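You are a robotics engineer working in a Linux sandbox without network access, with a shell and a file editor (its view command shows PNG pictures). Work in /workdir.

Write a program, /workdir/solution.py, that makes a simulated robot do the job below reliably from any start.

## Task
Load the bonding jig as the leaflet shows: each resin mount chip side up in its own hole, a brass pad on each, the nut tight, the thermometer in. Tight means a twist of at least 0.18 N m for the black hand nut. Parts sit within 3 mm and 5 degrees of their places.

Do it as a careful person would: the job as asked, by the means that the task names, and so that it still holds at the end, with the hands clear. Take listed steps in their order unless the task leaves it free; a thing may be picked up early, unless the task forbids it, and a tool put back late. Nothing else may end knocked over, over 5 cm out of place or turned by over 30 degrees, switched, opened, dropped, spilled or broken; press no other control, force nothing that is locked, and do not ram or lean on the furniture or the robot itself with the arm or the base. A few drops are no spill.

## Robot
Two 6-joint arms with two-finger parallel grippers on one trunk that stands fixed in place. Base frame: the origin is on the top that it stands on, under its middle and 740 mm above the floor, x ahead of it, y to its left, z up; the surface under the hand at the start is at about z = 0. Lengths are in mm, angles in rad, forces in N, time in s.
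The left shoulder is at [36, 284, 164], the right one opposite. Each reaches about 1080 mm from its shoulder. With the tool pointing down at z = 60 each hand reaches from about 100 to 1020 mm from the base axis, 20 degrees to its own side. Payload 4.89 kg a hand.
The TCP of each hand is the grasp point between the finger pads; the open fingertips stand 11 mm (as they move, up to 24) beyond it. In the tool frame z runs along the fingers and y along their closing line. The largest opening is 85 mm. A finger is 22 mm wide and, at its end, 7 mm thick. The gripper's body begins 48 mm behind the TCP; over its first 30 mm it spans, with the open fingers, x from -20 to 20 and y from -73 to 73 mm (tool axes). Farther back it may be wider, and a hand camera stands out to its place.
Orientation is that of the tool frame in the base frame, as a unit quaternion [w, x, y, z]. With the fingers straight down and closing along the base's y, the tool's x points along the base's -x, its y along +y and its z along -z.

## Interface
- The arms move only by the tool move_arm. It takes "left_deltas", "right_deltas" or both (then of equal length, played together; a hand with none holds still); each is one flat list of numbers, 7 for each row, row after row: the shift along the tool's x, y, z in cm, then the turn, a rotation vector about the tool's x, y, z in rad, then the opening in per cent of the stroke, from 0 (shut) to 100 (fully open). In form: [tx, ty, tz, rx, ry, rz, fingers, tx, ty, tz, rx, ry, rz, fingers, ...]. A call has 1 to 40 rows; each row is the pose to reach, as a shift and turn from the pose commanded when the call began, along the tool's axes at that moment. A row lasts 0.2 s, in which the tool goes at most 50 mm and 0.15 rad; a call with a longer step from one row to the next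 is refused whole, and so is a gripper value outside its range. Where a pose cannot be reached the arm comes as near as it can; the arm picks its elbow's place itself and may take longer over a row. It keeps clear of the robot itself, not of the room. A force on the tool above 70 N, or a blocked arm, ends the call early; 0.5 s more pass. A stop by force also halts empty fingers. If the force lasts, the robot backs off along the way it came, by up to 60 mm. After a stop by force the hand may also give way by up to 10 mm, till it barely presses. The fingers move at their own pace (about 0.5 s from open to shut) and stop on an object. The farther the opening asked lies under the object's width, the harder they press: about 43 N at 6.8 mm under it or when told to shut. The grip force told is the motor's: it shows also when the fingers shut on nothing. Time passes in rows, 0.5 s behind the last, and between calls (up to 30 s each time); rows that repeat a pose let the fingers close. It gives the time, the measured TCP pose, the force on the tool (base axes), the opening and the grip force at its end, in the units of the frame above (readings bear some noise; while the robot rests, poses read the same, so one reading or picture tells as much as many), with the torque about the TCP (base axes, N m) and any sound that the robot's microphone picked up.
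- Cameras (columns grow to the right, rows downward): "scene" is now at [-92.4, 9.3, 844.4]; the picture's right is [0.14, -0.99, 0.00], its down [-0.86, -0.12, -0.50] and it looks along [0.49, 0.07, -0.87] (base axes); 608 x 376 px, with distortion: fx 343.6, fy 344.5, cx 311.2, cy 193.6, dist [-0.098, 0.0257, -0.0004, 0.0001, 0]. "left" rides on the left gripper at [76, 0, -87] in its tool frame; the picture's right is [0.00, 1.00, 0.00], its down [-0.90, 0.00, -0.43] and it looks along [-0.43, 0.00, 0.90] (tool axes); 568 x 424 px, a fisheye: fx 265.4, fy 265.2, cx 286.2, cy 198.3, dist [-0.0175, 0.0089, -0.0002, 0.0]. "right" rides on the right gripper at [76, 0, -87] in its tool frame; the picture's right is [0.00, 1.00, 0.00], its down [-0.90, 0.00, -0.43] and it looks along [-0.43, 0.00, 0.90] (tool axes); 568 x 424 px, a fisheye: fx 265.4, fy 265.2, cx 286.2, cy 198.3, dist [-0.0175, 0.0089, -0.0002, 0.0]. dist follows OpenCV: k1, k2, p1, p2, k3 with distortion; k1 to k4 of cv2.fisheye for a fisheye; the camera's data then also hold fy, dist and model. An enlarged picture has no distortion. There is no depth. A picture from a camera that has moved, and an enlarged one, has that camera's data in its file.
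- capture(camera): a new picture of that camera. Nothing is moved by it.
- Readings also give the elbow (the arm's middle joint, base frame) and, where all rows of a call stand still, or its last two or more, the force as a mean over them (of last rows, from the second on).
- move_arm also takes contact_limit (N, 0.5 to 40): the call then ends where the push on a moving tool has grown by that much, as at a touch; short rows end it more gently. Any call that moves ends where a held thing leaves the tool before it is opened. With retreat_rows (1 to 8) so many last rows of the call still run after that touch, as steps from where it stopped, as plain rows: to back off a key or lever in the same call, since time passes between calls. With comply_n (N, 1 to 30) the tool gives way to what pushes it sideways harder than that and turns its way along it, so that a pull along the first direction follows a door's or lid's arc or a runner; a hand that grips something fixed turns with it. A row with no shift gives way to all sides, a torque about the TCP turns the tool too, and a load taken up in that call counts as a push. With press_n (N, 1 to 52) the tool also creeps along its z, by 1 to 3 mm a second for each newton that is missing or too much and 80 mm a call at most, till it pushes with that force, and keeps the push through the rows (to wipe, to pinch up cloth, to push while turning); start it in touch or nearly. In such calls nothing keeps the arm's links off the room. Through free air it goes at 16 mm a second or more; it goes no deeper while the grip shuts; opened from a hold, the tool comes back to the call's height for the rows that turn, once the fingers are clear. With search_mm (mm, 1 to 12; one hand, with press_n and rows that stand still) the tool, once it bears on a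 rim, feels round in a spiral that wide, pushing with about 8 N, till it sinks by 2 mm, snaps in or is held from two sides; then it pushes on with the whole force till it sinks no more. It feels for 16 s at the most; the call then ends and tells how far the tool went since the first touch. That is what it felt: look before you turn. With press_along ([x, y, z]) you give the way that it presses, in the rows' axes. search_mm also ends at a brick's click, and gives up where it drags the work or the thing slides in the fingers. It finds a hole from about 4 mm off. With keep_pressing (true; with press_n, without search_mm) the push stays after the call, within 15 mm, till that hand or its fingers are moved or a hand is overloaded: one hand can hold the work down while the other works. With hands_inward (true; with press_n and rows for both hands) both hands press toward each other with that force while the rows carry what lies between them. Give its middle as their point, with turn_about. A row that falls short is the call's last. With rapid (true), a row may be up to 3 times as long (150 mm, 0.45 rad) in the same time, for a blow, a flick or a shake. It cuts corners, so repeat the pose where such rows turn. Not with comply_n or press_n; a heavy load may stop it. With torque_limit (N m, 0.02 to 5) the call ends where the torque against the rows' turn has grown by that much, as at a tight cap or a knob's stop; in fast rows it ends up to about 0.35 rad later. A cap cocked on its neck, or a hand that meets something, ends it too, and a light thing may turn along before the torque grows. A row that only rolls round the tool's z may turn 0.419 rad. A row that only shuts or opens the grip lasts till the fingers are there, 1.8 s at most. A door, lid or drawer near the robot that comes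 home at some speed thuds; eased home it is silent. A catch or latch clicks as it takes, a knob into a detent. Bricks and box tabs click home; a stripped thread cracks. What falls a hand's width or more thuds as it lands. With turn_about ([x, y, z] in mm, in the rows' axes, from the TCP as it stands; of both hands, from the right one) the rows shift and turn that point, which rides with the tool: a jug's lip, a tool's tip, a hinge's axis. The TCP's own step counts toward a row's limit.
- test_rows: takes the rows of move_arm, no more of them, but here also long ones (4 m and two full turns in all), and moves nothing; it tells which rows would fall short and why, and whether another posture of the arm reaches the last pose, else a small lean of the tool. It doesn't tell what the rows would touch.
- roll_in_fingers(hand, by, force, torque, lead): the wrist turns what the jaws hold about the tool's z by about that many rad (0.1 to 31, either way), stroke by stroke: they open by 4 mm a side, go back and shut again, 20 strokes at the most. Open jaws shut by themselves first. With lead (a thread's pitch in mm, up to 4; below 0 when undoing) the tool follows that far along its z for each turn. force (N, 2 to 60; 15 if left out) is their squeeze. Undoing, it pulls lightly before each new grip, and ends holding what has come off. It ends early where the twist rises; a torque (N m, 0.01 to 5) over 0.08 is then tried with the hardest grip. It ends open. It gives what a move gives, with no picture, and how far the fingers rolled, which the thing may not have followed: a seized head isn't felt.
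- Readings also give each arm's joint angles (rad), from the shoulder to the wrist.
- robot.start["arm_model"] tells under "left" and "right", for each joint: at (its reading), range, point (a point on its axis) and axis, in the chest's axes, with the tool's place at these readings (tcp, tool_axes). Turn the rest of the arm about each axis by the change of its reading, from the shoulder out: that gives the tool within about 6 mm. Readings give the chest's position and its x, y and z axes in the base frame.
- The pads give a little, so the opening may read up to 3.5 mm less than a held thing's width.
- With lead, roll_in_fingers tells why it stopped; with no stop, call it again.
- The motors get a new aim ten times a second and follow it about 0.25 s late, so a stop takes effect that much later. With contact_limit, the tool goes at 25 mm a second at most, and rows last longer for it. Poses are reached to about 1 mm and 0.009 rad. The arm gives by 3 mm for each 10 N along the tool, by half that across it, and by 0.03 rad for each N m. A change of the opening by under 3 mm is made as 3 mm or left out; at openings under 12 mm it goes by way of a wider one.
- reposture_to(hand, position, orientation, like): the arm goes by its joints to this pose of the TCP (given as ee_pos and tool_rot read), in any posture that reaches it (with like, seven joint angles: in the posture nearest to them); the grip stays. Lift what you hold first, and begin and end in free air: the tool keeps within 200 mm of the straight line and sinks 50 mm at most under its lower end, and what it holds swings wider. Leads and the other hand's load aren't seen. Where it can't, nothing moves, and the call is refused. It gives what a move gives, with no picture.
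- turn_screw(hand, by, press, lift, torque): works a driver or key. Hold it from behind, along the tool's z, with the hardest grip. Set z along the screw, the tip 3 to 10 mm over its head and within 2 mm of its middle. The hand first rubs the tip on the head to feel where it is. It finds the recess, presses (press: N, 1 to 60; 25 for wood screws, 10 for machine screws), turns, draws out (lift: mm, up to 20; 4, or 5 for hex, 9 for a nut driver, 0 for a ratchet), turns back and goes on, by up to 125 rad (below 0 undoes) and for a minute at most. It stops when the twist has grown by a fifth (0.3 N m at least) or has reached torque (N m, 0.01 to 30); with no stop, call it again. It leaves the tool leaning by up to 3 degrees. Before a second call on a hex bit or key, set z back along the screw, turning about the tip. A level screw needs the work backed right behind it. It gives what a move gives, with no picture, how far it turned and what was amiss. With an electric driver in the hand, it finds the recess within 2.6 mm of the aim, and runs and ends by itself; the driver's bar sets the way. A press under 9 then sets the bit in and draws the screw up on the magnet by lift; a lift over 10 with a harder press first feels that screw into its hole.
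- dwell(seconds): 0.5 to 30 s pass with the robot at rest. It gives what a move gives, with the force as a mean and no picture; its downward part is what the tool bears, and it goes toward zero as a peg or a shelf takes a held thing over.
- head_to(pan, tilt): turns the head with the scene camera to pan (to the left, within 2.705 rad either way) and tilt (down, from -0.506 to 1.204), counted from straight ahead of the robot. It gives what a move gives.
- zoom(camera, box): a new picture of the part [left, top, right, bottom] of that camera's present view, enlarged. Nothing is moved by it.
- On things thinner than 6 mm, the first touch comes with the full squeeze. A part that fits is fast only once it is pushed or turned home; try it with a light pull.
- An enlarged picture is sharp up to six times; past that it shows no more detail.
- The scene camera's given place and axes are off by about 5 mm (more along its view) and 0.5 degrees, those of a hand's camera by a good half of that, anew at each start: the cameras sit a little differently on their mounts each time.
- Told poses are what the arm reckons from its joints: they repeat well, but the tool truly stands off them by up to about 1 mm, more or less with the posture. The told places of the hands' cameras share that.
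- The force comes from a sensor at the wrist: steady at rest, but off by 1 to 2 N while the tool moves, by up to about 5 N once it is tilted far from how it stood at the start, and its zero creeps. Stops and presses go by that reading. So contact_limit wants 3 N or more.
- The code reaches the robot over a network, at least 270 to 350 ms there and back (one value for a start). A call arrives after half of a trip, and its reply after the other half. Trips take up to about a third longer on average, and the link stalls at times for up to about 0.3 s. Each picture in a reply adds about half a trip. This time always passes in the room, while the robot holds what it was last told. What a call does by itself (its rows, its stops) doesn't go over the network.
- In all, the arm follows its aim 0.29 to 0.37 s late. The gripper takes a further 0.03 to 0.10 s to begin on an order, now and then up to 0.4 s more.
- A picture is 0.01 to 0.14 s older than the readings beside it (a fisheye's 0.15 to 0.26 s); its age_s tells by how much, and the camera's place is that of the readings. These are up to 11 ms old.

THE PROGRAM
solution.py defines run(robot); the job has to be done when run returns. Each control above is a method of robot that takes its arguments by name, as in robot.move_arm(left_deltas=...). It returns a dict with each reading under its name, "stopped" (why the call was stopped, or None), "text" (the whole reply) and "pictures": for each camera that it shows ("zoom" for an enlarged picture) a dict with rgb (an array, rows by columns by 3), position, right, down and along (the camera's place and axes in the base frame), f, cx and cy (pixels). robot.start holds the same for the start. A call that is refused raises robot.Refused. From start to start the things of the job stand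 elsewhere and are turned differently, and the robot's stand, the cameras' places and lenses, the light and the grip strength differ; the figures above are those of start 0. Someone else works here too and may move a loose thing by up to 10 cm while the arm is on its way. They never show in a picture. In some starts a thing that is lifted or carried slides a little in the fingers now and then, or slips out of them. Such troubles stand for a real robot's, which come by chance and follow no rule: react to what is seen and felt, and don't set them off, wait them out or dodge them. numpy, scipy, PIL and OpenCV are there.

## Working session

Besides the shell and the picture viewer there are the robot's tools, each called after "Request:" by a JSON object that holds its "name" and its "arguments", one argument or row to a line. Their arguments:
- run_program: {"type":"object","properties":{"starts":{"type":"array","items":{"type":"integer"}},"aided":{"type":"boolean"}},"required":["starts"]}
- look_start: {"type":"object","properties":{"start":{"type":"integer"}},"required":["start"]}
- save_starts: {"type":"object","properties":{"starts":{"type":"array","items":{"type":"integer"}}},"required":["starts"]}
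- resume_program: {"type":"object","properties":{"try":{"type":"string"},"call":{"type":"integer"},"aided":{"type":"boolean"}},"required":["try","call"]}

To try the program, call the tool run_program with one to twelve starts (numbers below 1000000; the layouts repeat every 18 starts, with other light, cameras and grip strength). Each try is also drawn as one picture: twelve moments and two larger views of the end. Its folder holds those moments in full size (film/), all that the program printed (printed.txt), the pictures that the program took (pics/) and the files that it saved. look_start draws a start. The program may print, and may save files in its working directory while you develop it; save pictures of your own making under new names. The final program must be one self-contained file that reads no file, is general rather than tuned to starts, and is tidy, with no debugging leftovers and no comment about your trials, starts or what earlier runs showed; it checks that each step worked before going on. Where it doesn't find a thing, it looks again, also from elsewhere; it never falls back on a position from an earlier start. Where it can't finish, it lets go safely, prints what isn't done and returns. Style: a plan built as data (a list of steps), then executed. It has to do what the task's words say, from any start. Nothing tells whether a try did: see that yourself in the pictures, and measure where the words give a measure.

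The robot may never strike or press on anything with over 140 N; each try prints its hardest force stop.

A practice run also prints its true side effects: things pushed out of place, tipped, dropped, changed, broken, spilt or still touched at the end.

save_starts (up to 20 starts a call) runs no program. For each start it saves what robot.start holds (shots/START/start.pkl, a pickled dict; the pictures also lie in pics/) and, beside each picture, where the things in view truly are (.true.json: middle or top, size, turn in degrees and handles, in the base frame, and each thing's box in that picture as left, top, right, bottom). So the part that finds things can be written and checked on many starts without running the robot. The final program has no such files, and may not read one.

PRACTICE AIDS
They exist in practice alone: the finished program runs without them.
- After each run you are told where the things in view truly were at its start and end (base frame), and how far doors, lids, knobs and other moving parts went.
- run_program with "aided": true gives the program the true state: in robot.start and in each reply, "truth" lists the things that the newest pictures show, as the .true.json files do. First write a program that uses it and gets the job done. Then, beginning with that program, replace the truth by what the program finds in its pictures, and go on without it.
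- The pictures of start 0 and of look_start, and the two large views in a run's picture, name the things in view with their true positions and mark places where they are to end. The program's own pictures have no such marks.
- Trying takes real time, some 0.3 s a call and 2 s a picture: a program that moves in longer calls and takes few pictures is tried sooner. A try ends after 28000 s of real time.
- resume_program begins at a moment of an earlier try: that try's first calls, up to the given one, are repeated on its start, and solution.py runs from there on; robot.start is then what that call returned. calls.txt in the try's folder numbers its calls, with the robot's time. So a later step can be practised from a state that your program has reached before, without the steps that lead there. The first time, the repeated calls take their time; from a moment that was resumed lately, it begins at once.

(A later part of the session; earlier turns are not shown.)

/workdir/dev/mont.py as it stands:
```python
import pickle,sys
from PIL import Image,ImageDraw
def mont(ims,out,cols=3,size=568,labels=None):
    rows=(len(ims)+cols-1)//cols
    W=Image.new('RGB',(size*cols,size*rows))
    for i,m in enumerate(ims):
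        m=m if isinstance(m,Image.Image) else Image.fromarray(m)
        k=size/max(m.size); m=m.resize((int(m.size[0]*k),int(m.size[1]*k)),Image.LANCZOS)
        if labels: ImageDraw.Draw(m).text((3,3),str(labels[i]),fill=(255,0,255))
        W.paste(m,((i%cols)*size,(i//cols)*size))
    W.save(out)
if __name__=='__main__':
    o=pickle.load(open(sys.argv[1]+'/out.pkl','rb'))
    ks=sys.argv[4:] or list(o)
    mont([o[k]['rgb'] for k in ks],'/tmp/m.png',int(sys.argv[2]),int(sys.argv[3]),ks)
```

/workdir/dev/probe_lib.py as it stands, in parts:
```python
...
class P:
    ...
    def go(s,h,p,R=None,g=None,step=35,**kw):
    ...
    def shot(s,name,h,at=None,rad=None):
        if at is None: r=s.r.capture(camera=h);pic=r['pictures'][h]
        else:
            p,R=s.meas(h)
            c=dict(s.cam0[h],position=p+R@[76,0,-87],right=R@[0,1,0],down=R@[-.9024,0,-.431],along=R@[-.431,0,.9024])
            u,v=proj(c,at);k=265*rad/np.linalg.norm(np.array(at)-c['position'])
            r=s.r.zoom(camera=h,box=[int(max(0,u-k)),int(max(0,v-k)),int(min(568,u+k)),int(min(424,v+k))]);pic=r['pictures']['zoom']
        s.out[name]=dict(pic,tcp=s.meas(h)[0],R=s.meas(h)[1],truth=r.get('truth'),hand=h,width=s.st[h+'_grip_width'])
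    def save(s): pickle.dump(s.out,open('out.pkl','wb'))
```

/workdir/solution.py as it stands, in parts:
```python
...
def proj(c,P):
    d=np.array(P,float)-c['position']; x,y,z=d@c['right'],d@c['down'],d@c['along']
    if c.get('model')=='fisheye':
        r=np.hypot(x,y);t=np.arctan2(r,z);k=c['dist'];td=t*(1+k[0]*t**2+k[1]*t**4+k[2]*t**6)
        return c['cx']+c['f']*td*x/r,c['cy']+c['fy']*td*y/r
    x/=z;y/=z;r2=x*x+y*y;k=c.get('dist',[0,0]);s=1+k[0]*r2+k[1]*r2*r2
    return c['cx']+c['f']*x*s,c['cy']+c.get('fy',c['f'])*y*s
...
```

View /tmp/m.png

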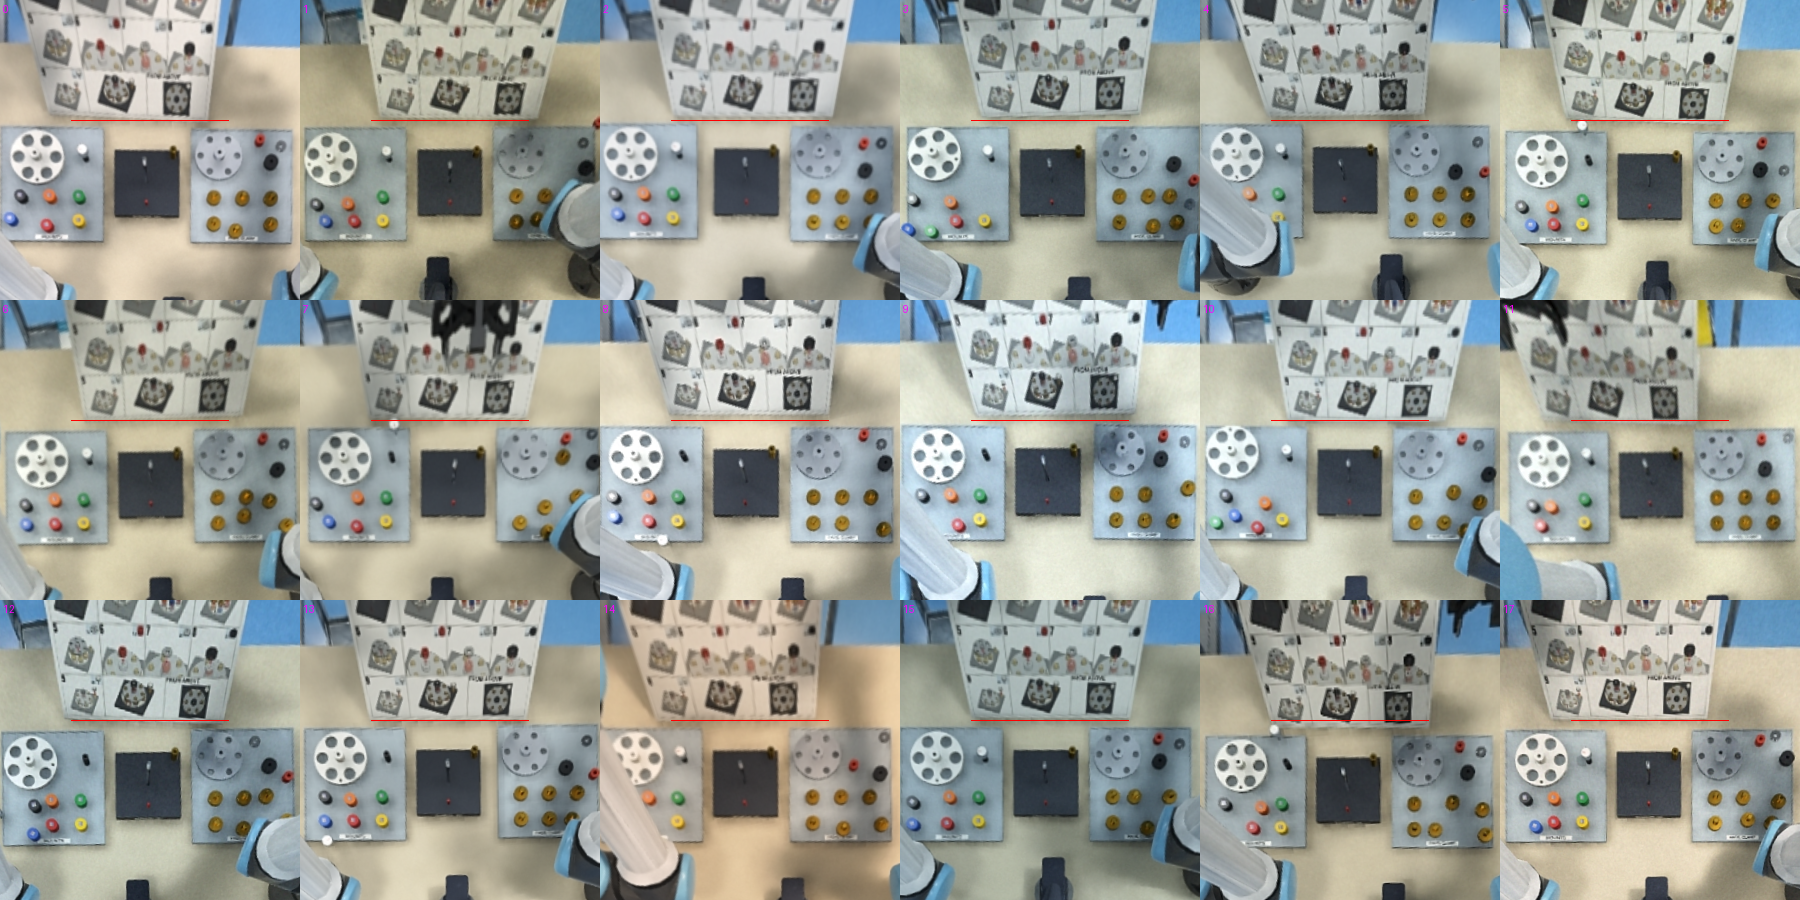

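```bash
mkdir -p /workdir/src; cd /workdir
cat > src/a_head.py <<'EOF'
"""Load the bonding jig as its leaflet shows.

The job is the list PLAN, one step for each part.  A step finds its part with the hand cameras,
picks it up, measures how it sits in the fingers, sets it in under force control and checks the
result in a picture.  Lengths are in mm and angles in rad, in the robot's base frame.
"""
from collections import namedtuple
from dataclasses import dataclass, field, replace

import cv2
import numpy as np
from scipy.spatial.transform import Rotation

EX, EY, EZ = np.eye(3)
HANDS = ("left", "right")


class Trouble(Exception):
    """Something did not work out; the step may be tried again."""


# ---------------------------------------------------------------------------------------------
# Poses

def vec(*values):
    return np.array(values, float)


def unit(v):
    return v / np.maximum(np.linalg.norm(v, axis=-1, keepdims=True), 1e-12)


def wrap(angle, period=2 * np.pi):
    return (angle + period / 2) % period - period / 2


def heading(angle):
    return vec(np.cos(angle), np.sin(angle), 0)


def turn(rotvec):
    return cv2.Rodrigues(np.asarray(rotvec, float))[0]


def rotvec_of(matrix):
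    return Rotation.from_matrix(matrix).as_rotvec()


def swing(a, b):
    """The shortest rotation that takes the direction a to b."""
    axis = np.cross(a, b)
    size = np.linalg.norm(axis)
    return turn((axis / size if size > 1e-9 else EX) * np.arctan2(size, np.dot(a, b)))


class Pose:
    """A place p with axes R."""

    def __init__(self, p=(0, 0, 0), R=None):
        self.p = np.array(p, float)
        self.R = np.eye(3) if R is None else R

    def __matmul__(self, other):
        return Pose(self.p + self.R @ other.p, self.R @ other.R)

    def inverse(self):
        return Pose(-self.R.T @ self.p, self.R.T)

    def to_world(self, points):
        return points @ self.R.T + self.p

    def to_local(self, points):
        return (points - self.p) @ self.R

    def shifted(self, by):
        return Pose(self.p + by, self.R)

    def turned(self, matrix, about):
        return Pose(about + matrix @ (self.p - about), matrix @ self.R)

    @property
    def axis(self):
        return self.R[:, 2]

    @property
    def tilt(self):
        return float(np.arccos(np.clip(self.R[2, 2], -1, 1)))

    @property
    def yaw(self):
        level = swing(self.axis, EZ) @ self.R
        return float(np.arctan2(level[1, 0], level[0, 0]))


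def upright(p, yaw=0.0):
    return Pose(p, turn(EZ * yaw))


def hand_axes(yaw, lean=0.0):
    """Fingers down and the camera toward -heading(yaw); lean > 0 tips the wrist that way too."""
    return turn(EZ * yaw) @ turn(-EY * lean) @ np.diag([-1.0, 1.0, -1.0])


EOF
cat > src/b_shapes.py <<'EOF'
# ---------------------------------------------------------------------------------------------
# The kit.  A shape's origin is the middle of its underside, and its z axis points up.

Drum = namedtuple("Drum", "r lo hi chamfer x y", defaults=(0.0, 0.0, 0.0))
Ring = namedtuple("Ring", "r z x y", defaults=(0.0, 0.0))
Box = namedtuple("Box", "lo hi")
Loop = namedtuple("Loop", "corners")

BASE_TOP = 18.0
POST_TOP = 116.0
PIN_AT = (-58.0, 0.0)
WELL_AT = (70.0, -70.0)
WELL_TOP = 48.0
HOLE_CIRCLE = 48.0
HOLES = [np.radians(a) for a in (210, 150, 90, 30, 330, 270)]
TRAY_FLOOR = 8.0
TRAY_RIM = 11.0
THREAD_PITCH = 1.25


def hole_place(number):
    return HOLE_CIRCLE * heading(HOLES[number])


def rectangle(half_x, half_y, z):
    return Loop([(-half_x, -half_y, z), (half_x, -half_y, z), (half_x, half_y, z), (-half_x, half_y, z)])


def polygon(r, sides, z):
    return Loop([r * heading(2 * np.pi * k / sides) + EZ * z for k in range(sides)])


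@dataclass(eq=False)
class Shape:
    """Solids, and the further edges that show on them."""
    drums: list = field(default_factory=list)
    rings: list = field(default_factory=list)
    boxes: list = field(default_factory=list)
    loops: list = field(default_factory=list)
    smooth: bool = True

    @property
    def height(self):
        return max([d.hi for d in self.drums] + [b.hi[2] for b in self.boxes])

    @property
    def radius(self):
        return max([np.hypot(d.x, d.y) + d.r for d in self.drums] + [np.hypot(*b.hi[:2]) for b in self.boxes])


BASE = Shape(
    drums=[Drum(4, BASE_TOP, POST_TOP, 1.2), Drum(3, BASE_TOP, 38, 1.5, *PIN_AT),
           Drum(9, BASE_TOP, WELL_TOP, 0.4, *WELL_AT)],
    rings=[Ring(3.5, WELL_TOP, *WELL_AT)],
    boxes=[Box((-85, -85, 0), (85, 85, BASE_TOP))],
    loops=[rectangle(85, 85, BASE_TOP), rectangle(85, 85, 0)])
DISC = Shape(
    drums=[Drum(69, 0, 10), Drum(13, 10, 26)],
    rings=[Ring(16.5, 10, *hole_place(k)[:2]) for k in range(6)] + [Ring(4.5, 10, *PIN_AT), Ring(4.6, 26)])
MOUNT = Shape(drums=[Drum(15, 0, 20, 0.7)])
PAD = Shape(drums=[Drum(18.5, 0, 13, 0.5), Drum(7, 13, 29, 2)])
PLATE = Shape(
    drums=[Drum(62, 0, 8), Drum(14, 8, 22)],
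    rings=[Ring(8.5, 8, *hole_place(k)[:2]) for k in range(6)] + [Ring(4.6, 22)])
SLEEVE = Shape(drums=[Drum(12, 0, 16)], rings=[Ring(5, 16)])
WASHER = Shape(drums=[Drum(14, 0, 5)], rings=[Ring(5, 5)])
NUT = Shape(drums=[Drum(13, 0, 4), Drum(18.35, 4, 16)], rings=[Ring(4, 16)],
            loops=[polygon(19, 12, 16), polygon(19, 12, 4)], smooth=False)
THERMOMETER = Shape(drums=[Drum(3, 0, 28), Drum(13.5, 28, 39, 0.7)], rings=[Ring(12.2, 39)])


def fingertip(width):
    """How far the fingertips stand beyond the TCP at an opening."""
    return 24.3 - 57.15 * (1 - np.sqrt(1 - ((width / 2 - 5.5) / 57.15) ** 2))


def gripper(width):
    """The hand at an opening, as boxes in the tool frame; the two finger pads come first."""
    tip, inner = fingertip(width), width / 2
    halves = [((-11, inner, tip - 38), (11, inner + 7, tip)),
              ((-7.5, inner + 7, tip - 42), (7.5, inner + 13.5, tip - 6)),
              ((-14, inner - 1, tip - 60), (14, inner + 32, tip - 38))]
    boxes = []
    for lo, hi in halves:
        boxes += [Box(lo, hi), Box((lo[0], -hi[1], lo[2]), (hi[0], -lo[1], hi[2]))]
    links = max(68, inner + 34)
    boxes += [Box((-20, 5, -95), (20, links, tip - 60)), Box((-20, -links, -95), (20, -5, tip - 60)),
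              Box((-20, -42, -100), (20, 42, -48)), Box((-38, -38, -200), (38, 38, -97)),
              Box((-57, -22, -124), (-30, 22, -83)), Box((38, -17, -130), (97, 17, -83))]
    return Shape(boxes=boxes)


Body = namedtuple("Body", "shape pose")


def edges_of(shape, eye, spacing):
    """Points on a shape's edges and outlines as seen from eye (its own frame), with their tangents."""
    points, tangents = [], []

    def add_circle(r, z, x, y):
        a = np.linspace(0, 2 * np.pi, int(np.clip(2 * np.pi * r / spacing, 16, 160)), endpoint=False)
        points.append(np.c_[x + r * np.cos(a), y + r * np.sin(a), np.full(len(a), z)])
        tangents.append(np.c_[-np.sin(a), np.cos(a), 0 * a])

    def add_line(a, b):
        count = int(np.clip(np.linalg.norm(b - a) / spacing, 2, 60))
        points.append(a + (b - a) * ((np.arange(count) + 0.5) / count)[:, None])
        tangents.append(np.tile(unit(b - a), (count, 1)))

    for r, lo, hi, chamfer, x, y in shape.drums if shape.smooth else shape.drums[:1]:
        add_circle(r, lo, x, y)
        add_circle(r, hi - chamfer, x, y)
        if chamfer > 0.6:
            add_circle(r - chamfer, hi, x, y)
        distance = np.hypot(eye[0] - x, eye[1] - y)
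        if distance > r:
            for side in (-1, 1):
                at = vec(x, y, 0) + r * heading(np.arctan2(eye[1] - y, eye[0] - x) + side * np.arccos(r / distance))
                add_line(at + EZ * lo, at + EZ * (hi - chamfer))
    for ring in shape.rings:
        add_circle(*ring)
    for loop in shape.loops:
        corners = np.array(loop.corners, float)
        for a, b in zip(corners, np.roll(corners, -1, 0)):
            add_line(a, b)
    return np.vstack(points), np.vstack(tangents)


def hidden_by(body, points, eye, grow):
    """Which points a body, grown by that much, hides from the eye."""
    start = body.pose.to_local(points)
    way = body.pose.to_local(eye) - start
    way[np.abs(way) < 1e-9] = 1e-9
    hidden = np.zeros(len(points), bool)
    for r, lo, hi, chamfer, x, y in body.shape.drums:
        across = start[:, :2] - (x, y)
        a, b = (way[:, :2] ** 2).sum(1), (across * way[:, :2]).sum(1)
        for radius, top in {(r, hi - chamfer), (r - chamfer, hi)}:
            square = b * b - a * ((across ** 2).sum(1) - (radius + grow) ** 2)
            root = np.sqrt(np.maximum(square, 0))
            t0, t1 = (lo - grow - start[:, 2]) / way[:, 2], (top + grow - start[:, 2]) / way[:, 2]
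            enter = np.maximum(np.maximum((-b - root) / a, np.minimum(t0, t1)), 0)
            leave = np.minimum(np.minimum((-b + root) / a, np.maximum(t0, t1)), 0.8)
            hidden |= (square > 0) & (enter < leave)
    for lo, hi in body.shape.boxes:
        t0, t1 = (np.subtract(lo, grow) - start) / way, (np.add(hi, grow) - start) / way
        hidden |= np.maximum(np.minimum(t0, t1).max(1), 0) < np.minimum(np.maximum(t0, t1).min(1), 0.8)
    return hidden


EOF
cat > src/c_vision.py <<'EOF'
# ---------------------------------------------------------------------------------------------
# Pictures, and fitting shapes to their edges

def sample(image, uv):
    """Bilinear look-up at an array of pixel places."""
    flat = np.asarray(uv, np.float32).reshape(-1, 2)
    columns = 4096
    padded = np.zeros((-(-len(flat) // columns) * columns, 2), np.float32)
    padded[:len(flat)] = flat
    values = cv2.remap(image, padded.reshape(-1, columns, 2), None, cv2.INTER_LINEAR,
                       borderMode=cv2.BORDER_REPLICATE)
    return values.reshape(len(padded), -1)[:len(flat)].reshape(*np.shape(uv)[:-1], -1)


def camera_pose(picture):
    axes = np.column_stack([picture["right"], picture["down"], picture["along"]])
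    u, _, vt = np.linalg.svd(axes)
    return Pose(picture["position"], u @ vt)


def through_lens(lens, local):
    """Pixel places of points given in a camera's frame."""
    depth = np.maximum(local[..., 2], 1e-3)
    x, y = local[..., 0] / depth, local[..., 1] / depth
    k = lens.get("dist")
    if lens.get("model") == "fisheye":
        off = np.hypot(x, y) + 1e-12
        a = np.arctan(off)
        scale = a * (1 + k[0] * a ** 2 + k[1] * a ** 4 + k[2] * a ** 6 + k[3] * a ** 8) / off
    elif k is not None:
        square = np.minimum(x * x + y * y, 2.0)
        scale = 1 + k[0] * square + k[1] * square ** 2
    else:
        scale = 1.0
    return np.stack([lens["cx"] + lens["f"] * scale * x, lens["cy"] + lens.get("fy", lens["f"]) * scale * y], -1)


class View:
    """A picture with its camera, and the bodies that stand in the camera's way."""

    def __init__(self, picture, mount_error=Pose(), blockers=()):
        self.lens = picture
        self.rgb = np.ascontiguousarray(picture["rgb"])
        self.told = camera_pose(picture)
        self.camera = self.told @ mount_error
        self.blockers = list(blockers)
        self.tone = (255 * ((self.rgb.astype(np.float32) + 6) / 261) ** 0.7).astype(np.float32)
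        self.soft = cv2.GaussianBlur(self.tone, (0, 0), 1.0)
        self._directions = {}

    def project(self, points):
        return through_lens(self.lens, self.camera.to_local(points))

    def shows(self, points, margin=3):
        uv = self.project(points)
        rows, columns = self.rgb.shape[:2]
        return ((self.camera.to_local(points)[..., 2] > 20) & (uv.min(-1) > margin)
                & (uv[..., 0] < columns - 1 - margin) & (uv[..., 1] < rows - 1 - margin))

    def pixel_size(self, point):
        return self.camera.to_local(point)[2] / self.lens["f"]

    def at_height(self, point, z):
        """The point on the same line of sight at another height."""
        way = point - self.camera.p
        return self.camera.p + way * (z - self.camera.p[2]) / way[2]

    def colour(self, points):
        """The median colour at these points."""
        return np.median(sample(self.rgb, self.project(points)).reshape(-1, 3), 0)

    def directions(self, blur):
        if blur not in self._directions:
            self._directions[blur] = edge_directions(self.tone, blur)
        return self._directions[blur]

    def outline(self, body, others=(), spacing=None):
        """The body's edge points that can be seen, in its own frame, with their normals in the picture."""
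        eye = self.camera.p
        spacing = spacing or 6 * self.pixel_size(body.pose.p)
        local, tangents = edges_of(body.shape, body.pose.to_local(eye), spacing)
        points = body.pose.to_world(local)
        along = self.project(points + tangents @ body.pose.R.T * 0.1) - self.project(points)
        seen = self.shows(points) & ~hidden_by(body, points, eye, -0.08)
        seen &= np.linalg.norm(along, axis=1) * self.pixel_size(body.pose.p) > 0.025
        for other in self.blockers:
            seen &= ~hidden_by(other, points, eye, -0.5)
        for other in others:
            seen &= ~hidden_by(other, points, eye, -0.1)
        return local[seen], unit(along[seen]) @ np.array([[0.0, -1.0], [1.0, 0.0]])

    def nearest_edges(self, uv, normals, reach):
        """How far along each normal the likeliest edge lies (px), and how clear it is (0 to 1)."""
        steps = np.arange(-reach - 1.5, reach + 1.6, 0.5)
        line = uv[:, None] + steps[None, :, None] * normals[:, None]
        aside = 2.0 * normals[:, None, ::-1] * (1, -1)
        profile = sum(sample(self.soft, line + k * aside) for k in (-1, 0, 1)) / 3
        slope = np.linalg.norm(profile[:, 4:] - profile[:, :-4], axis=2) / 2
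        steps = steps[3:-3]
        before, here, after = slope[:, :-2], slope[:, 1:-1], slope[:, 2:]
        clear = here ** 2 / (here ** 2 + 3.0 ** 2) * ((here >= before) & (here > after))
        merit = clear * (1 + 0.12 * np.log1p(here)) * np.exp(-(steps / reach) ** 2)
        rows, best = np.arange(len(uv)), merit.argmax(1)
        a, b, c = before[rows, best], here[rows, best], after[rows, best]
        return steps[best] + np.clip(0.25 * (c - a) / np.maximum(2 * b - a - c, 1e-6), -0.25, 0.25), clear[rows, best]


def edge_directions(tone, blur):
    """For each pixel the doubled angle of its colour gradient, as a vector of length 0 to 1."""
    soft = cv2.GaussianBlur(tone, (0, 0), 1.0)
    gx, gy = cv2.Sobel(soft, -1, 1, 0, scale=1 / 8), cv2.Sobel(soft, -1, 0, 1, scale=1 / 8)
    xx, yy, xy = (gx * gx).sum(2), (gy * gy).sum(2), (gx * gy).sum(2)
    directions = np.dstack([xx - yy, 2 * xy]) / (xx + yy + 3.0 ** 2)[..., None]
    return cv2.GaussianBlur(directions, (0, 0), blur)


def doubled(normals):
    return np.stack([normals[..., 0] ** 2 - normals[..., 1] ** 2, 2 * normals[..., 0] * normals[..., 1]], -1)


def best_shift(view, body, others, reach, plane):
    """Slide a body in a plane (two directions) to where its outline matches the picture best."""
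    pixel = view.pixel_size(body.pose.p)
    local, normals = view.outline(body, others, max(12 * pixel, body.shape.radius / 12))
    if len(local) < 8:
        return -1.0, body.pose
    points = body.pose.to_world(local)
    uv = view.project(points)
    rates = np.stack([view.project(points + way) - uv for way in plane])
    step = max(2.5 * pixel, reach / 30)
    ticks = np.arange(-int(reach / step), int(reach / step) + 1) * step
    shifts = np.stack(np.meshgrid(ticks, ticks), -1).reshape(-1, 2)
    shifts = shifts[np.linalg.norm(shifts, axis=1) <= reach]
    found = sample(view.directions(round(0.5 * step / pixel + 0.3)), uv + np.tensordot(shifts, rates, 1))
    scores = (found * doubled(normals)).sum(2).mean(1)
    best = scores.argmax()
    return float(scores[best]), body.pose.shifted(shifts[best] @ np.array(plane))


def solve_edges(places, targets, normals, weights, start, spread, scale):
    """Robust least squares: the parameters that bring places(parameters) onto the edges found."""
    values = np.array(start, float)
    misses = ((places(values) - targets) * normals).sum(1)
    nudges = np.diag(np.minimum(spread, 1e-3))
    rates = np.column_stack([(((places(values + n) - targets) * normals).sum(1) - misses) / n.sum() for n in nudges])
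    prior = 1 / np.square(spread)
    change = np.zeros(len(values))
    for _ in range(5):
        trust = 0.25 * weights / (1 + ((misses + rates @ change) / scale) ** 2) ** 2 / scale ** 2
        change = np.linalg.solve(rates.T @ (rates * trust[:, None]) + np.diag(prior),
                                 -rates.T @ (trust * misses) - prior * values)
    return values + change


Fit = namedtuple("Fit", "pose quality count")
LEVEL = (30, 30, 1e-4, 1e-6, 1e-6, 0.3)
FREE = (30, 30, 10, 0.3, 0.3, 0.3)


def refine(view, body, others=(), spread=LEVEL, axes=np.eye(3), reaches=(7, 5, 3.5, 2.5, 2, 2)):
    """Fit a body to the edges near its outline.  spread: how far it may shift and turn along axes."""
    middle = body.pose.to_world(EZ * body.shape.height / 2)

    def posed(values):
        return body.pose.turned(turn(axes @ values[3:]), middle).shifted(axes @ values[:3])

    values = np.zeros(6)
    for reach in (*reaches, None):
        pose = posed(values)
        local, normals = view.outline(Body(body.shape, pose), others)
        if len(local) < 12:
            return Fit(body.pose, 0.0, 0)
        uv = view.project(pose.to_world(local))
        offsets, clear = view.nearest_edges(uv, normals, reach or 2)
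        if reach is None:
            return Fit(pose, float(np.mean(clear * np.exp(-(offsets / 1.5) ** 2))), len(local))
        values = solve_edges(lambda v: view.project(posed(v).to_world(local)), uv + offsets[:, None] * normals,
                             normals, clear, values, np.array(spread, float), 0.6 * reach)


def locate(view, shape, guesses, reach, others=(), spread=LEVEL, axes=np.eye(3), plane=(EX, EY), keep=3):
    """The best fit of a shape within reach of any of the guessed poses."""
    rough = sorted((best_shift(view, Body(shape, pose), others, reach, plane) for pose in guesses),
                   key=lambda found: -found[0])
    return max((refine(view, Body(shape, pose), others, spread, axes) for _, pose in rough[:keep]),
               key=lambda fit: fit.quality)


def calibrate(views, base):
    """How a hand camera really sits on its mount, from views of the bare base all round."""
    def split(values):
        return (Pose(values[:3], turn(values[3:6])),
                upright(base.p + (*values[6:8], 0), base.yaw + values[8]))

    values = np.zeros(9)
    spread = vec(3, 3, 3, 0.006, 0.006, 0.006, 20, 20, 0.1)
    for reach in (None, 6, 4, 3, 2, 2):
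        error, pose = split(values)
        matches = []
        for view in views:
            view.camera = view.told @ error
            seen_at = pose if reach else locate(view, BASE, [pose], 12, spread=(30, 30, 3, 0.005, 0.005, 0.1)).pose
            local, normals = view.outline(Body(BASE, seen_at))
            uv = view.project(seen_at.to_world(local))
            offsets, clear = view.nearest_edges(uv, normals, reach or 3)
            matches.append((local, uv + offsets[:, None] * normals, normals, clear))

        def places(v):
            error, pose = split(v)
            return np.vstack([through_lens(view.lens, (view.told @ error).to_local(pose.to_world(match[0])))
                              for view, match in zip(views, matches)])

        targets, normals, clear = (np.concatenate([m[k] for m in matches]) for k in (1, 2, 3))
        values = solve_edges(places, targets, normals, clear * (1 if reach else 400), values, spread,
                             0.8 * reach if reach else 20)
    return split(values)


EOF
cat > dev/lib.py <<'EOF'
import glob,pickle,sys
sys.path.insert(0,'/workdir/dev')
for _f in sorted(glob.glob('/workdir/src/*.py')):
    exec(compile(open(_f).read(),_f,'exec'))
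from mont import mont
np.set_printoptions(precision=2,suppress=True,linewidth=200)
def draw(view,bodies,others=(),k=1,im=None,col=(0,255,0)):
    if im is None: im=cv2.resize(view.rgb,None,fx=k,fy=k,interpolation=cv2.INTER_CUBIC)
    for b in bodies:
        l,n=view.outline(b,[o for o in others if o is not b])
        for u in (view.project(b.pose.to_world(l))+.5)*k-.5:
            cv2.circle(im,(int(u[0]*16),int(u[1]*16)),12,col,-1,cv2.LINE_AA,4)
    return im
EOF
cat > /tmp/t1.py <<'EOF'
exec(open('/workdir/dev/lib.py').read())
o=pickle.load(open('runs/005_start0/out.pkl','rb'))
def V(k,err=Pose()):
    c=o[k];return View(c,err,[Body(gripper(85),Pose(c['tcp'],c['R']))])
vs=[V(k) for k in ['base_top','base_near','base_side']]
err,base=calibrate(vs,upright([390,70,0]))
print(err.p,rotvec_of(err.R)*1000,base.p,base.yaw)
ims=[draw(V(k,err),[Body(BASE,base)]) for k in ['base_near','base_side','well_side']]
for k,sh,p in [('disc',DISC,[455,355,8]),('mount',MOUNT,[350,320,8]),('thermo',THERMOMETER,[455,230,10])]:
    v=V(k,err);f=locate(v,sh,[upright(p)],6);print(k,f.pose.p,f.quality,f.count);ims.append(draw(v,[Body(sh,f.pose)]))
for k,sh,p in [('plate',PLATE,[465,-118,8]),('pad',PAD,[354,-180,8]),('small',NUT,[445,-250,8])]:
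    v=V(k);f=locate(v,sh,[upright(p)],12);print(k,f.pose.p,f.quality,f.count);ims.append(draw(v,[Body(sh,f.pose)]))
mont(ims,'/tmp/m.png',3,568)
EOF
python3 /tmp/t1.py
```

```text
[ 0.05  0.54 -3.32] [ 1.33 -0.42 -5.46] [387.69  69.31   0.  ] 0.0020076235515931293
disc [452.94 354.36   8.  ] 0.3697323873005738 564
mount [347.81 319.47   8.  ] 0.4573179032014546 369
thermo [452.22 229.29  10.  ] 0.44299019003707996 355
plate [ 467.45 -119.22    8.  ] 0.27570266512583524 471
pad [ 356.94 -181.84    8.  ] 0.24630029369949405 442
small [ 451.56 -255.02    8.  ] 0.3483926255748065 134
```

View /tmp/m.png

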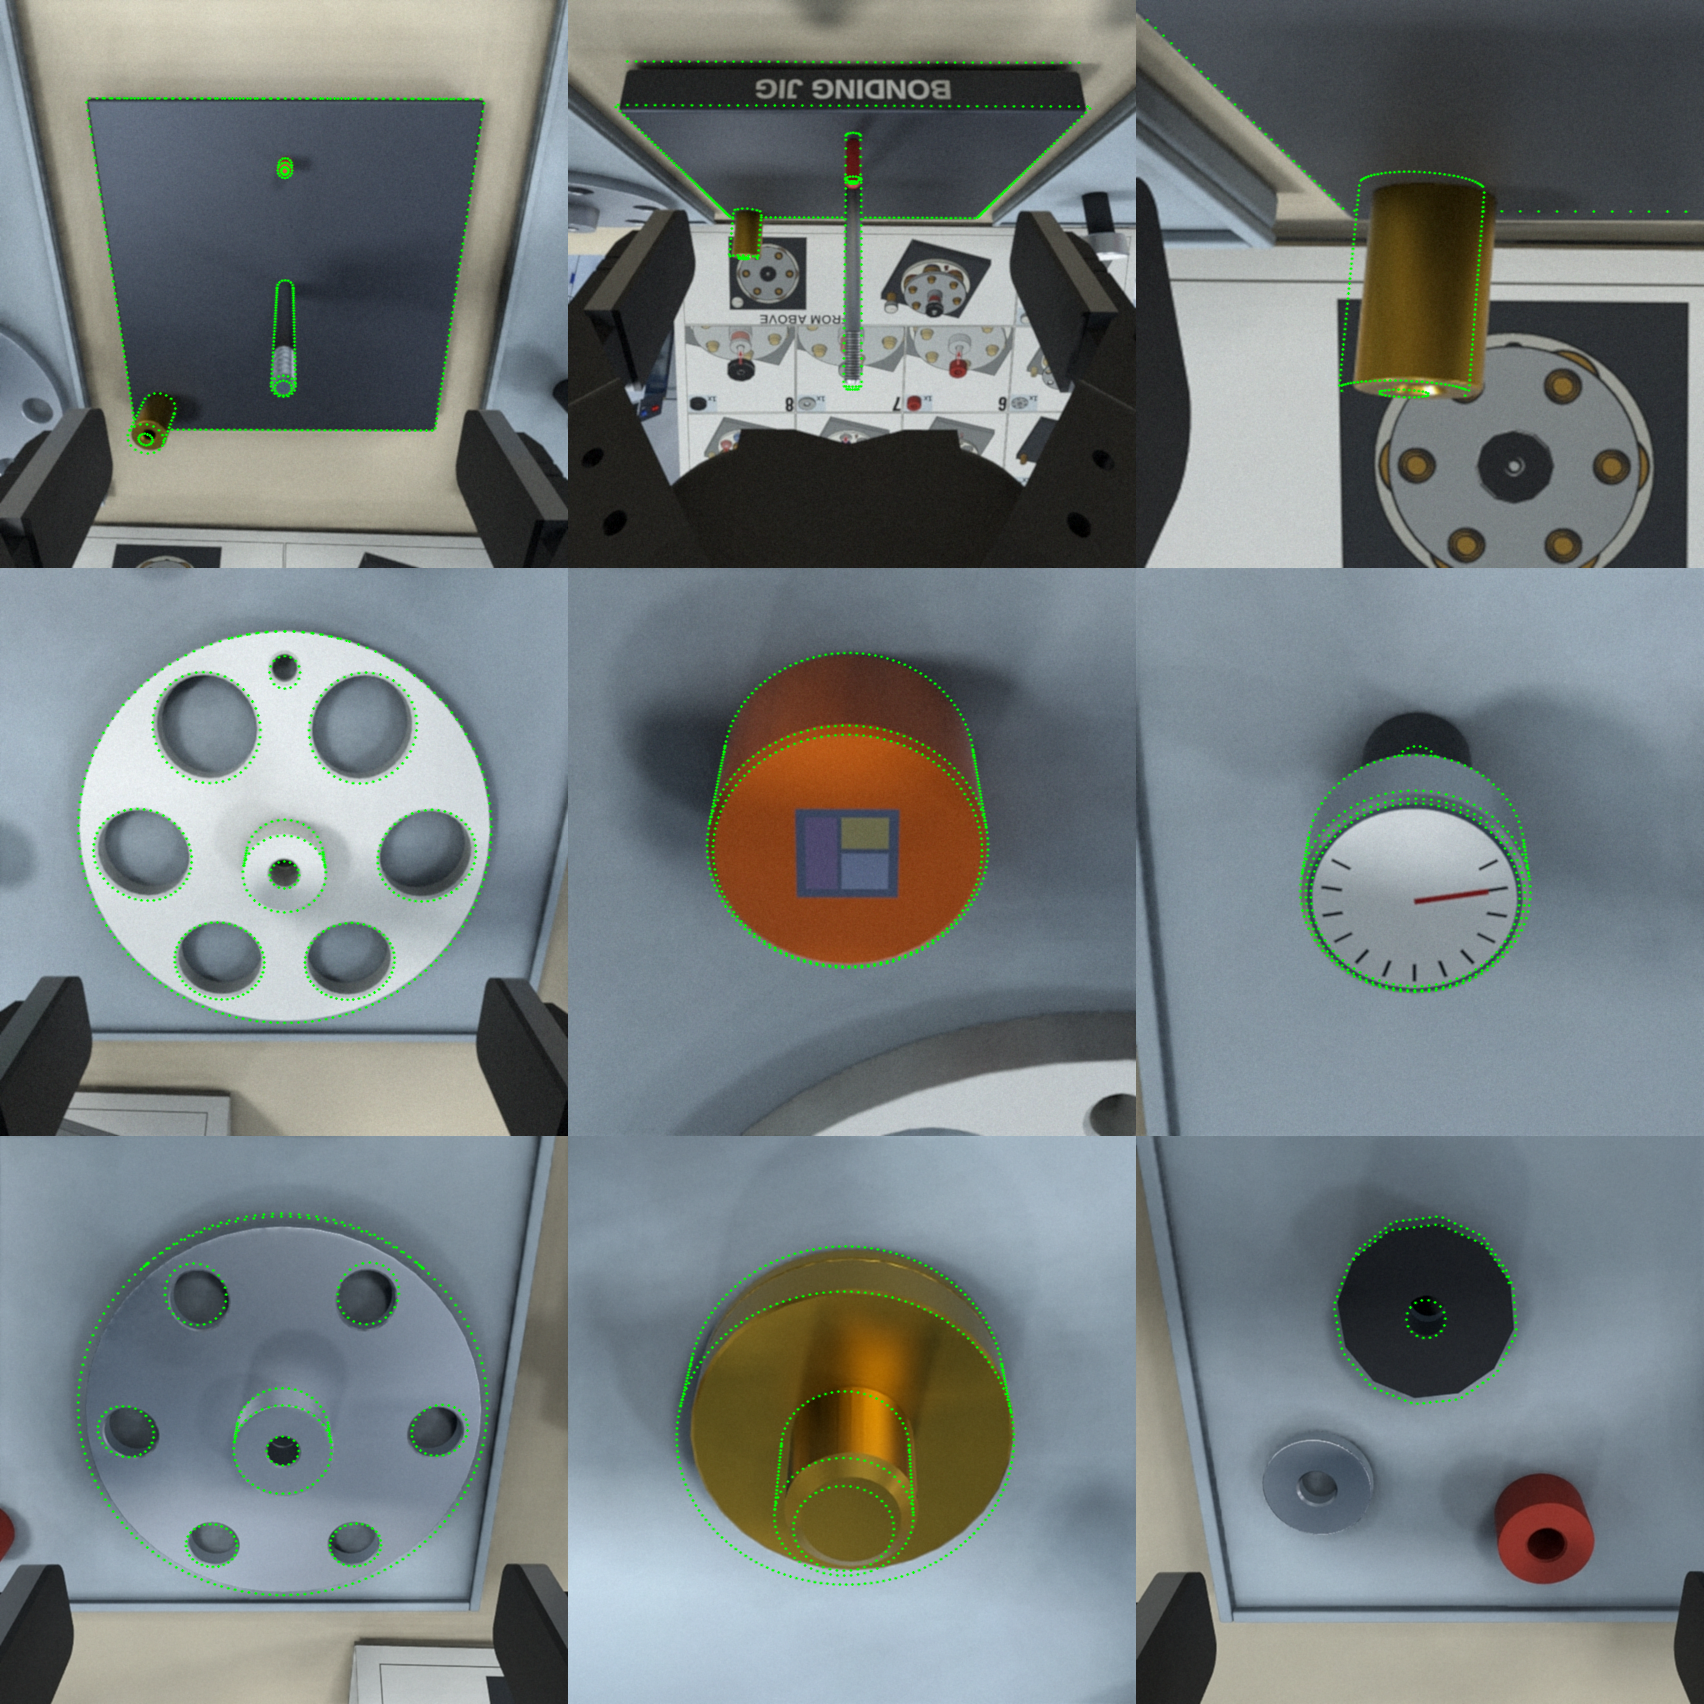

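```bash
cd /workdir; cat > dev/p5.py <<'EOF'
def test(s,h,way):
    p0,R0=s.cmd[h];rows=[]
    for p,R in way:
        rows+=list(R0.T@(np.array(p)-p0)/10)+list(Rot.from_matrix(R0.T@R).as_rotvec())+[100]
    return s.r.test_rows(**{h+'_deltas':[float(x) for x in rows]})
def run(robot):
    s=P(robot);h='left'
    s.go('left',[577,190,400],pose());s.go('right',[630,-280,400],pose());s.go('right',[350,-750,400],pose())
    s.go('left',[400,100,400],pose())
    def around(name,at,dist,rad,views,safe=200):
        at=np.array(at,float)
        for i,(yaw,tilt) in enumerate(views):
            R=pose(yaw,tilt);p=at-R@[5,0,dist]
            s.go(h,[*s.cmd[h][0][:2],safe]);s.go(h,[*p[:2],safe],R);s.go(h,p,R)
            s.shot(f'{name}{i}',h,at,rad)
    around('base',[390,70,30],150,115,[(0,0),(1.6,0),(0,0.3),(-1.6,0),(-3.0,0),(-1.5,-.4),(0,-.5)],230)
    around('disc',[455,355,18],90,80,[(0,0),(-1.6,-.3),(0,-.4)])
    around('mount',[350,320,18],55,26,[(0,0),(-1.6,-.3)],140)
    around('thermo',[455,230,30],55,28,[(-1.6,-.6),(0,0)],140)
    around('well',[458,2,40],55,22,[(0.6,0)],200)
    around('plate',[465,-118,18],90,72,[(0,0),(1.2,-.3),(0,-.4)])
    around('pad',[354,-180,20],55,28,[(0,0),(1.2,-.4)],140)
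    around('nut',[445,-250,16],55,28,[(0,0),(-1.2,-.5)],140)
    around('sleeve',[505,-225,16],55,22,[(0,0),(-1.2,-.4)],140)
    around('washer',[495,-283,11],55,22,[(0,0),(-1.2,-.4)],140)
    s.go(h,[400,-100,300],pose());s.go(h,[400,320,250],pose());s.shot('tray0',h,[390,320,10],170)
    s.go(h,[400,430,60],pose());s.shot('rim0',h,[400,445,10],40)
    s.go(h,[420,520,60],pose(-1.57,-.8));s.shot('rim1',h,[440,455,10],40)
    s.go(h,[400,400,200],pose())
    rng=np.random.default_rng(0);data=[]
    for i in range(260):
        az=rng.uniform(-1.3,.8);rel=rng.uniform(-3,3) if i%2 else rng.choice([-1,1])*rng.uniform(2.2,3.0)
        lean=rng.uniform(-.15,.8) if i%2 else rng.uniform(.1,.9);z=rng.choice([20,40,60,100,150,200,260,330])
        yaw=az+.45+rel;R=pose(yaw,-lean);u=np.array([np.cos(az),np.sin(az),0])
        B=np.array([60,420,z])
        way=[(B+u*450+[0,0,200-z],pose(yaw*k/3,-lean*k/3)) for k in (1,2,3)]+[(B+u*d,R) for d in range(440,79,-10)]
        r=test(s,h,way);data.append((way,r['text']))
    s.out['reach']=data
    s.save()
    print(' '*3000)
EOF
cat dev/probe_lib.py dev/p5.py > solution.py
```

```text
(no output)
```

Request:
{"name": "run_program", "arguments": {
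  "starts": [0],
  "aided": true
}}

```text
start 0: the program ran to its end; ended at 300 s after 376 calls; force stops 0; side effects: none; picture: runs/009_start0/film.png
truly, at the start (base frame, mm): bonding jig base middle [390.0, 70.0, 58.0], turned -90.0 degrees; white locating disc middle [455.0, 355.0, 21.0], turned -90.0 degrees; red resin mount middle [275.0, 327.0, 18.0], turned 100.0 degrees; black resin mount middle [350.0, 395.0, 18.0], turned -90.0 degrees; yellow resin mount middle [287.0, 245.0, 18.0], turned -90.0 degrees; green resin mount middle [350.0, 245.0, 18.0], turned -90.0 degrees; orange resin mount middle [350.0, 320.0, 18.0], turned -90.0 degrees; blue resin mount middle [291.0, 421.0, 18.0], turned 77.0 degrees; brass pressure pad middle [354.0, -105.0, 23.0], turned -90.0 degrees; brass pressure pad middle [354.0, -180.0, 23.0], turned -90.0 degrees; brass pressure pad middle [354.0, -255.0, 23.0], turned -90.0 degrees; brass pressure pad middle [286.0, -105.0, 23.0], turned -90.0 degrees; brass pressure pad middle [268.0, -162.0, 23.0], turned -56.0 degrees; brass pressure pad middle [286.0, -255.0, 23.0], turned -90.0 degrees; pressure plate middle [465.0, -118.0, 19.0], turned -90.0 degrees; red buffer sleeve middle [505.0, -225.0, 16.0], turned -90.0 degrees
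truly, at the end (base frame, mm): bonding jig base middle [459.0, 71.0, 58.0], turned -91.0 degrees; white locating disc middle [455.0, 355.0, 21.0], turned -90.0 degrees; red resin mount middle [275.0, 327.0, 18.0], turned 100.0 degrees; black resin mount middle [350.0, 395.0, 18.0], turned -90.0 degrees; yellow resin mount middle [287.0, 245.0, 18.0], turned -90.0 degrees; green resin mount middle [350.0, 245.0, 18.0], turned -90.0 degrees; orange resin mount middle [350.0, 320.0, 18.0], turned -90.0 degrees; blue resin mount middle [291.0, 421.0, 18.0], turned 77.0 degrees; brass pressure pad middle [354.0, -105.0, 23.0], turned -90.0 degrees; brass pressure pad middle [354.0, -180.0, 23.0], turned -90.0 degrees; brass pressure pad middle [354.0, -255.0, 23.0], turned -90.0 degrees; brass pressure pad middle [286.0, -105.0, 23.0], turned -90.0 degrees; brass pressure pad middle [268.0, -162.0, 23.0], turned -56.0 degrees; brass pressure pad middle [286.0, -255.0, 23.0], turned -90.0 degrees; pressure plate middle [465.0, -118.0, 19.0], turned -90.0 degrees; red buffer sleeve middle [505.0, -225.0, 16.0], turned -90.0 degrees
```

```bash
cd /workdir; grep -v "None F" runs/009_start0/printed.txt | head -5 | cut -c1-250; awk '{print}' runs/009_start0/printed.txt | head -30 | cut -c1-140 | tail -26 | awk 'NR%3==0'; python3 - <<'EOF'
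import sys,pickle;sys.path.insert(0,'dev')
from mont import mont
o=pickle.load(open('runs/009_start0/out.pkl','rb'))
ks=[k for k in o if k!='reach']
for k in ks:
    b=[t for t in o[k]['truth'] if 'base' in t['name']]
    print(k,b[0]['centre'] if b else None,end='; ')
print([ (k,t['name'],t['centre']) for k in ks for t in o[k]['truth'] if any(n in t['name'] for n in ['nut','wash','therm'])][:12])
mont([o[k]['rgb'] for k in ks],'/tmp/m.png',8,230,ks)
EOF
```

```text
                                                                                                                                                                                                                                                          
left go [395.  70. 180.] err [ 0.   0.  -0.7] [0. 0. 0.] None F [0.4, -0.4, 0.2] w 85.1 0.0
left go [389.9  75.  180. ] err [ 0.15  0.4  -0.1 ] [-0.      0.0028  0.0019] None F [0.5, -0.1, -0.5] w 85.1 0.0
left go [439.1  70.  171.8] err [-0.2   0.    0.28] [-0.004  -0.0009  0.0006] None F [0.7, 0.1, -0.8] w 85.1 0.0
left go [389.9  65.  180. ] err [ 0.05 -0.   -0.4 ] [ 0.      0.0028 -0.0019] None F [0.5, 0.8, -0.3] w 85.1 0.1
left go [385.1  69.3 180. ] err [0.15 0.51 0.2 ] [ 0.0019  0.0021 -0.0015] None F [-0.4, -0.1, 0.1] w 85.1 0.1
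left go [386.2 123.7 170.1] err [ 0.01  0.33 -0.01] [-0.0003 -0.0021 -0.0025] None F [-0.9, -0.6, -0.1] w 85.1 0.0
left go [322.5  70.  164. ] err [-0.07  0.8  -0.33] [-0.0009 -0.003  -0.0044] None F [-1.7, -1.3, 0.0] w 85.1 0.1
left go [460. 355. 108.] err [0.4 0.1 0.1] [-0.002 -0.002  0.   ] None F [-0.3, -0.3, -0.1] w 85.1 0.0
base0 [390.0, 70.0, 58.0]; base1 [390.0, 70.0, 58.0]; base2 [455.0, 71.0, 58.0]; base3 [459.0, 71.0, 58.0]; base4 [459.0, 71.0, 58.0]; base5 [459.0, 71.0, 58.0]; base6 [459.0, 71.0, 58.0]; disc0 [459.0, 71.0, 58.0]; disc1 [459.0, 71.0, 58.0]; disc2 [459.0, 71.0, 58.0]; mount0 [459.0, 71.0, 58.0]; mount1 [459.0, 71.0, 58.0]; thermo0 [459.0, 71.0, 58.0]; thermo1 [459.0, 71.0, 58.0]; well0 [459.0, 71.0, 58.0]; plate0 [459.0, 71.0, 58.0]; plate1 [459.0, 71.0, 58.0]; plate2 [459.0, 71.0, 58.0]; pad0 [459.0, 71.0, 58.0]; pad1 [459.0, 71.0, 58.0]; nut0 [459.0, 71.0, 58.0]; nut1 [459.0, 71.0, 58.0]; sleeve0 [459.0, 71.0, 58.0]; sleeve1 [459.0, 71.0, 58.0]; washer0 [459.0, 71.0, 58.0]; washer1 [459.0, 71.0, 58.0]; tray0 [459.0, 71.0, 58.0]; rim0 [459.0, 71.0, 58.0]; rim1 [459.0, 71.0, 58.0]; []
```

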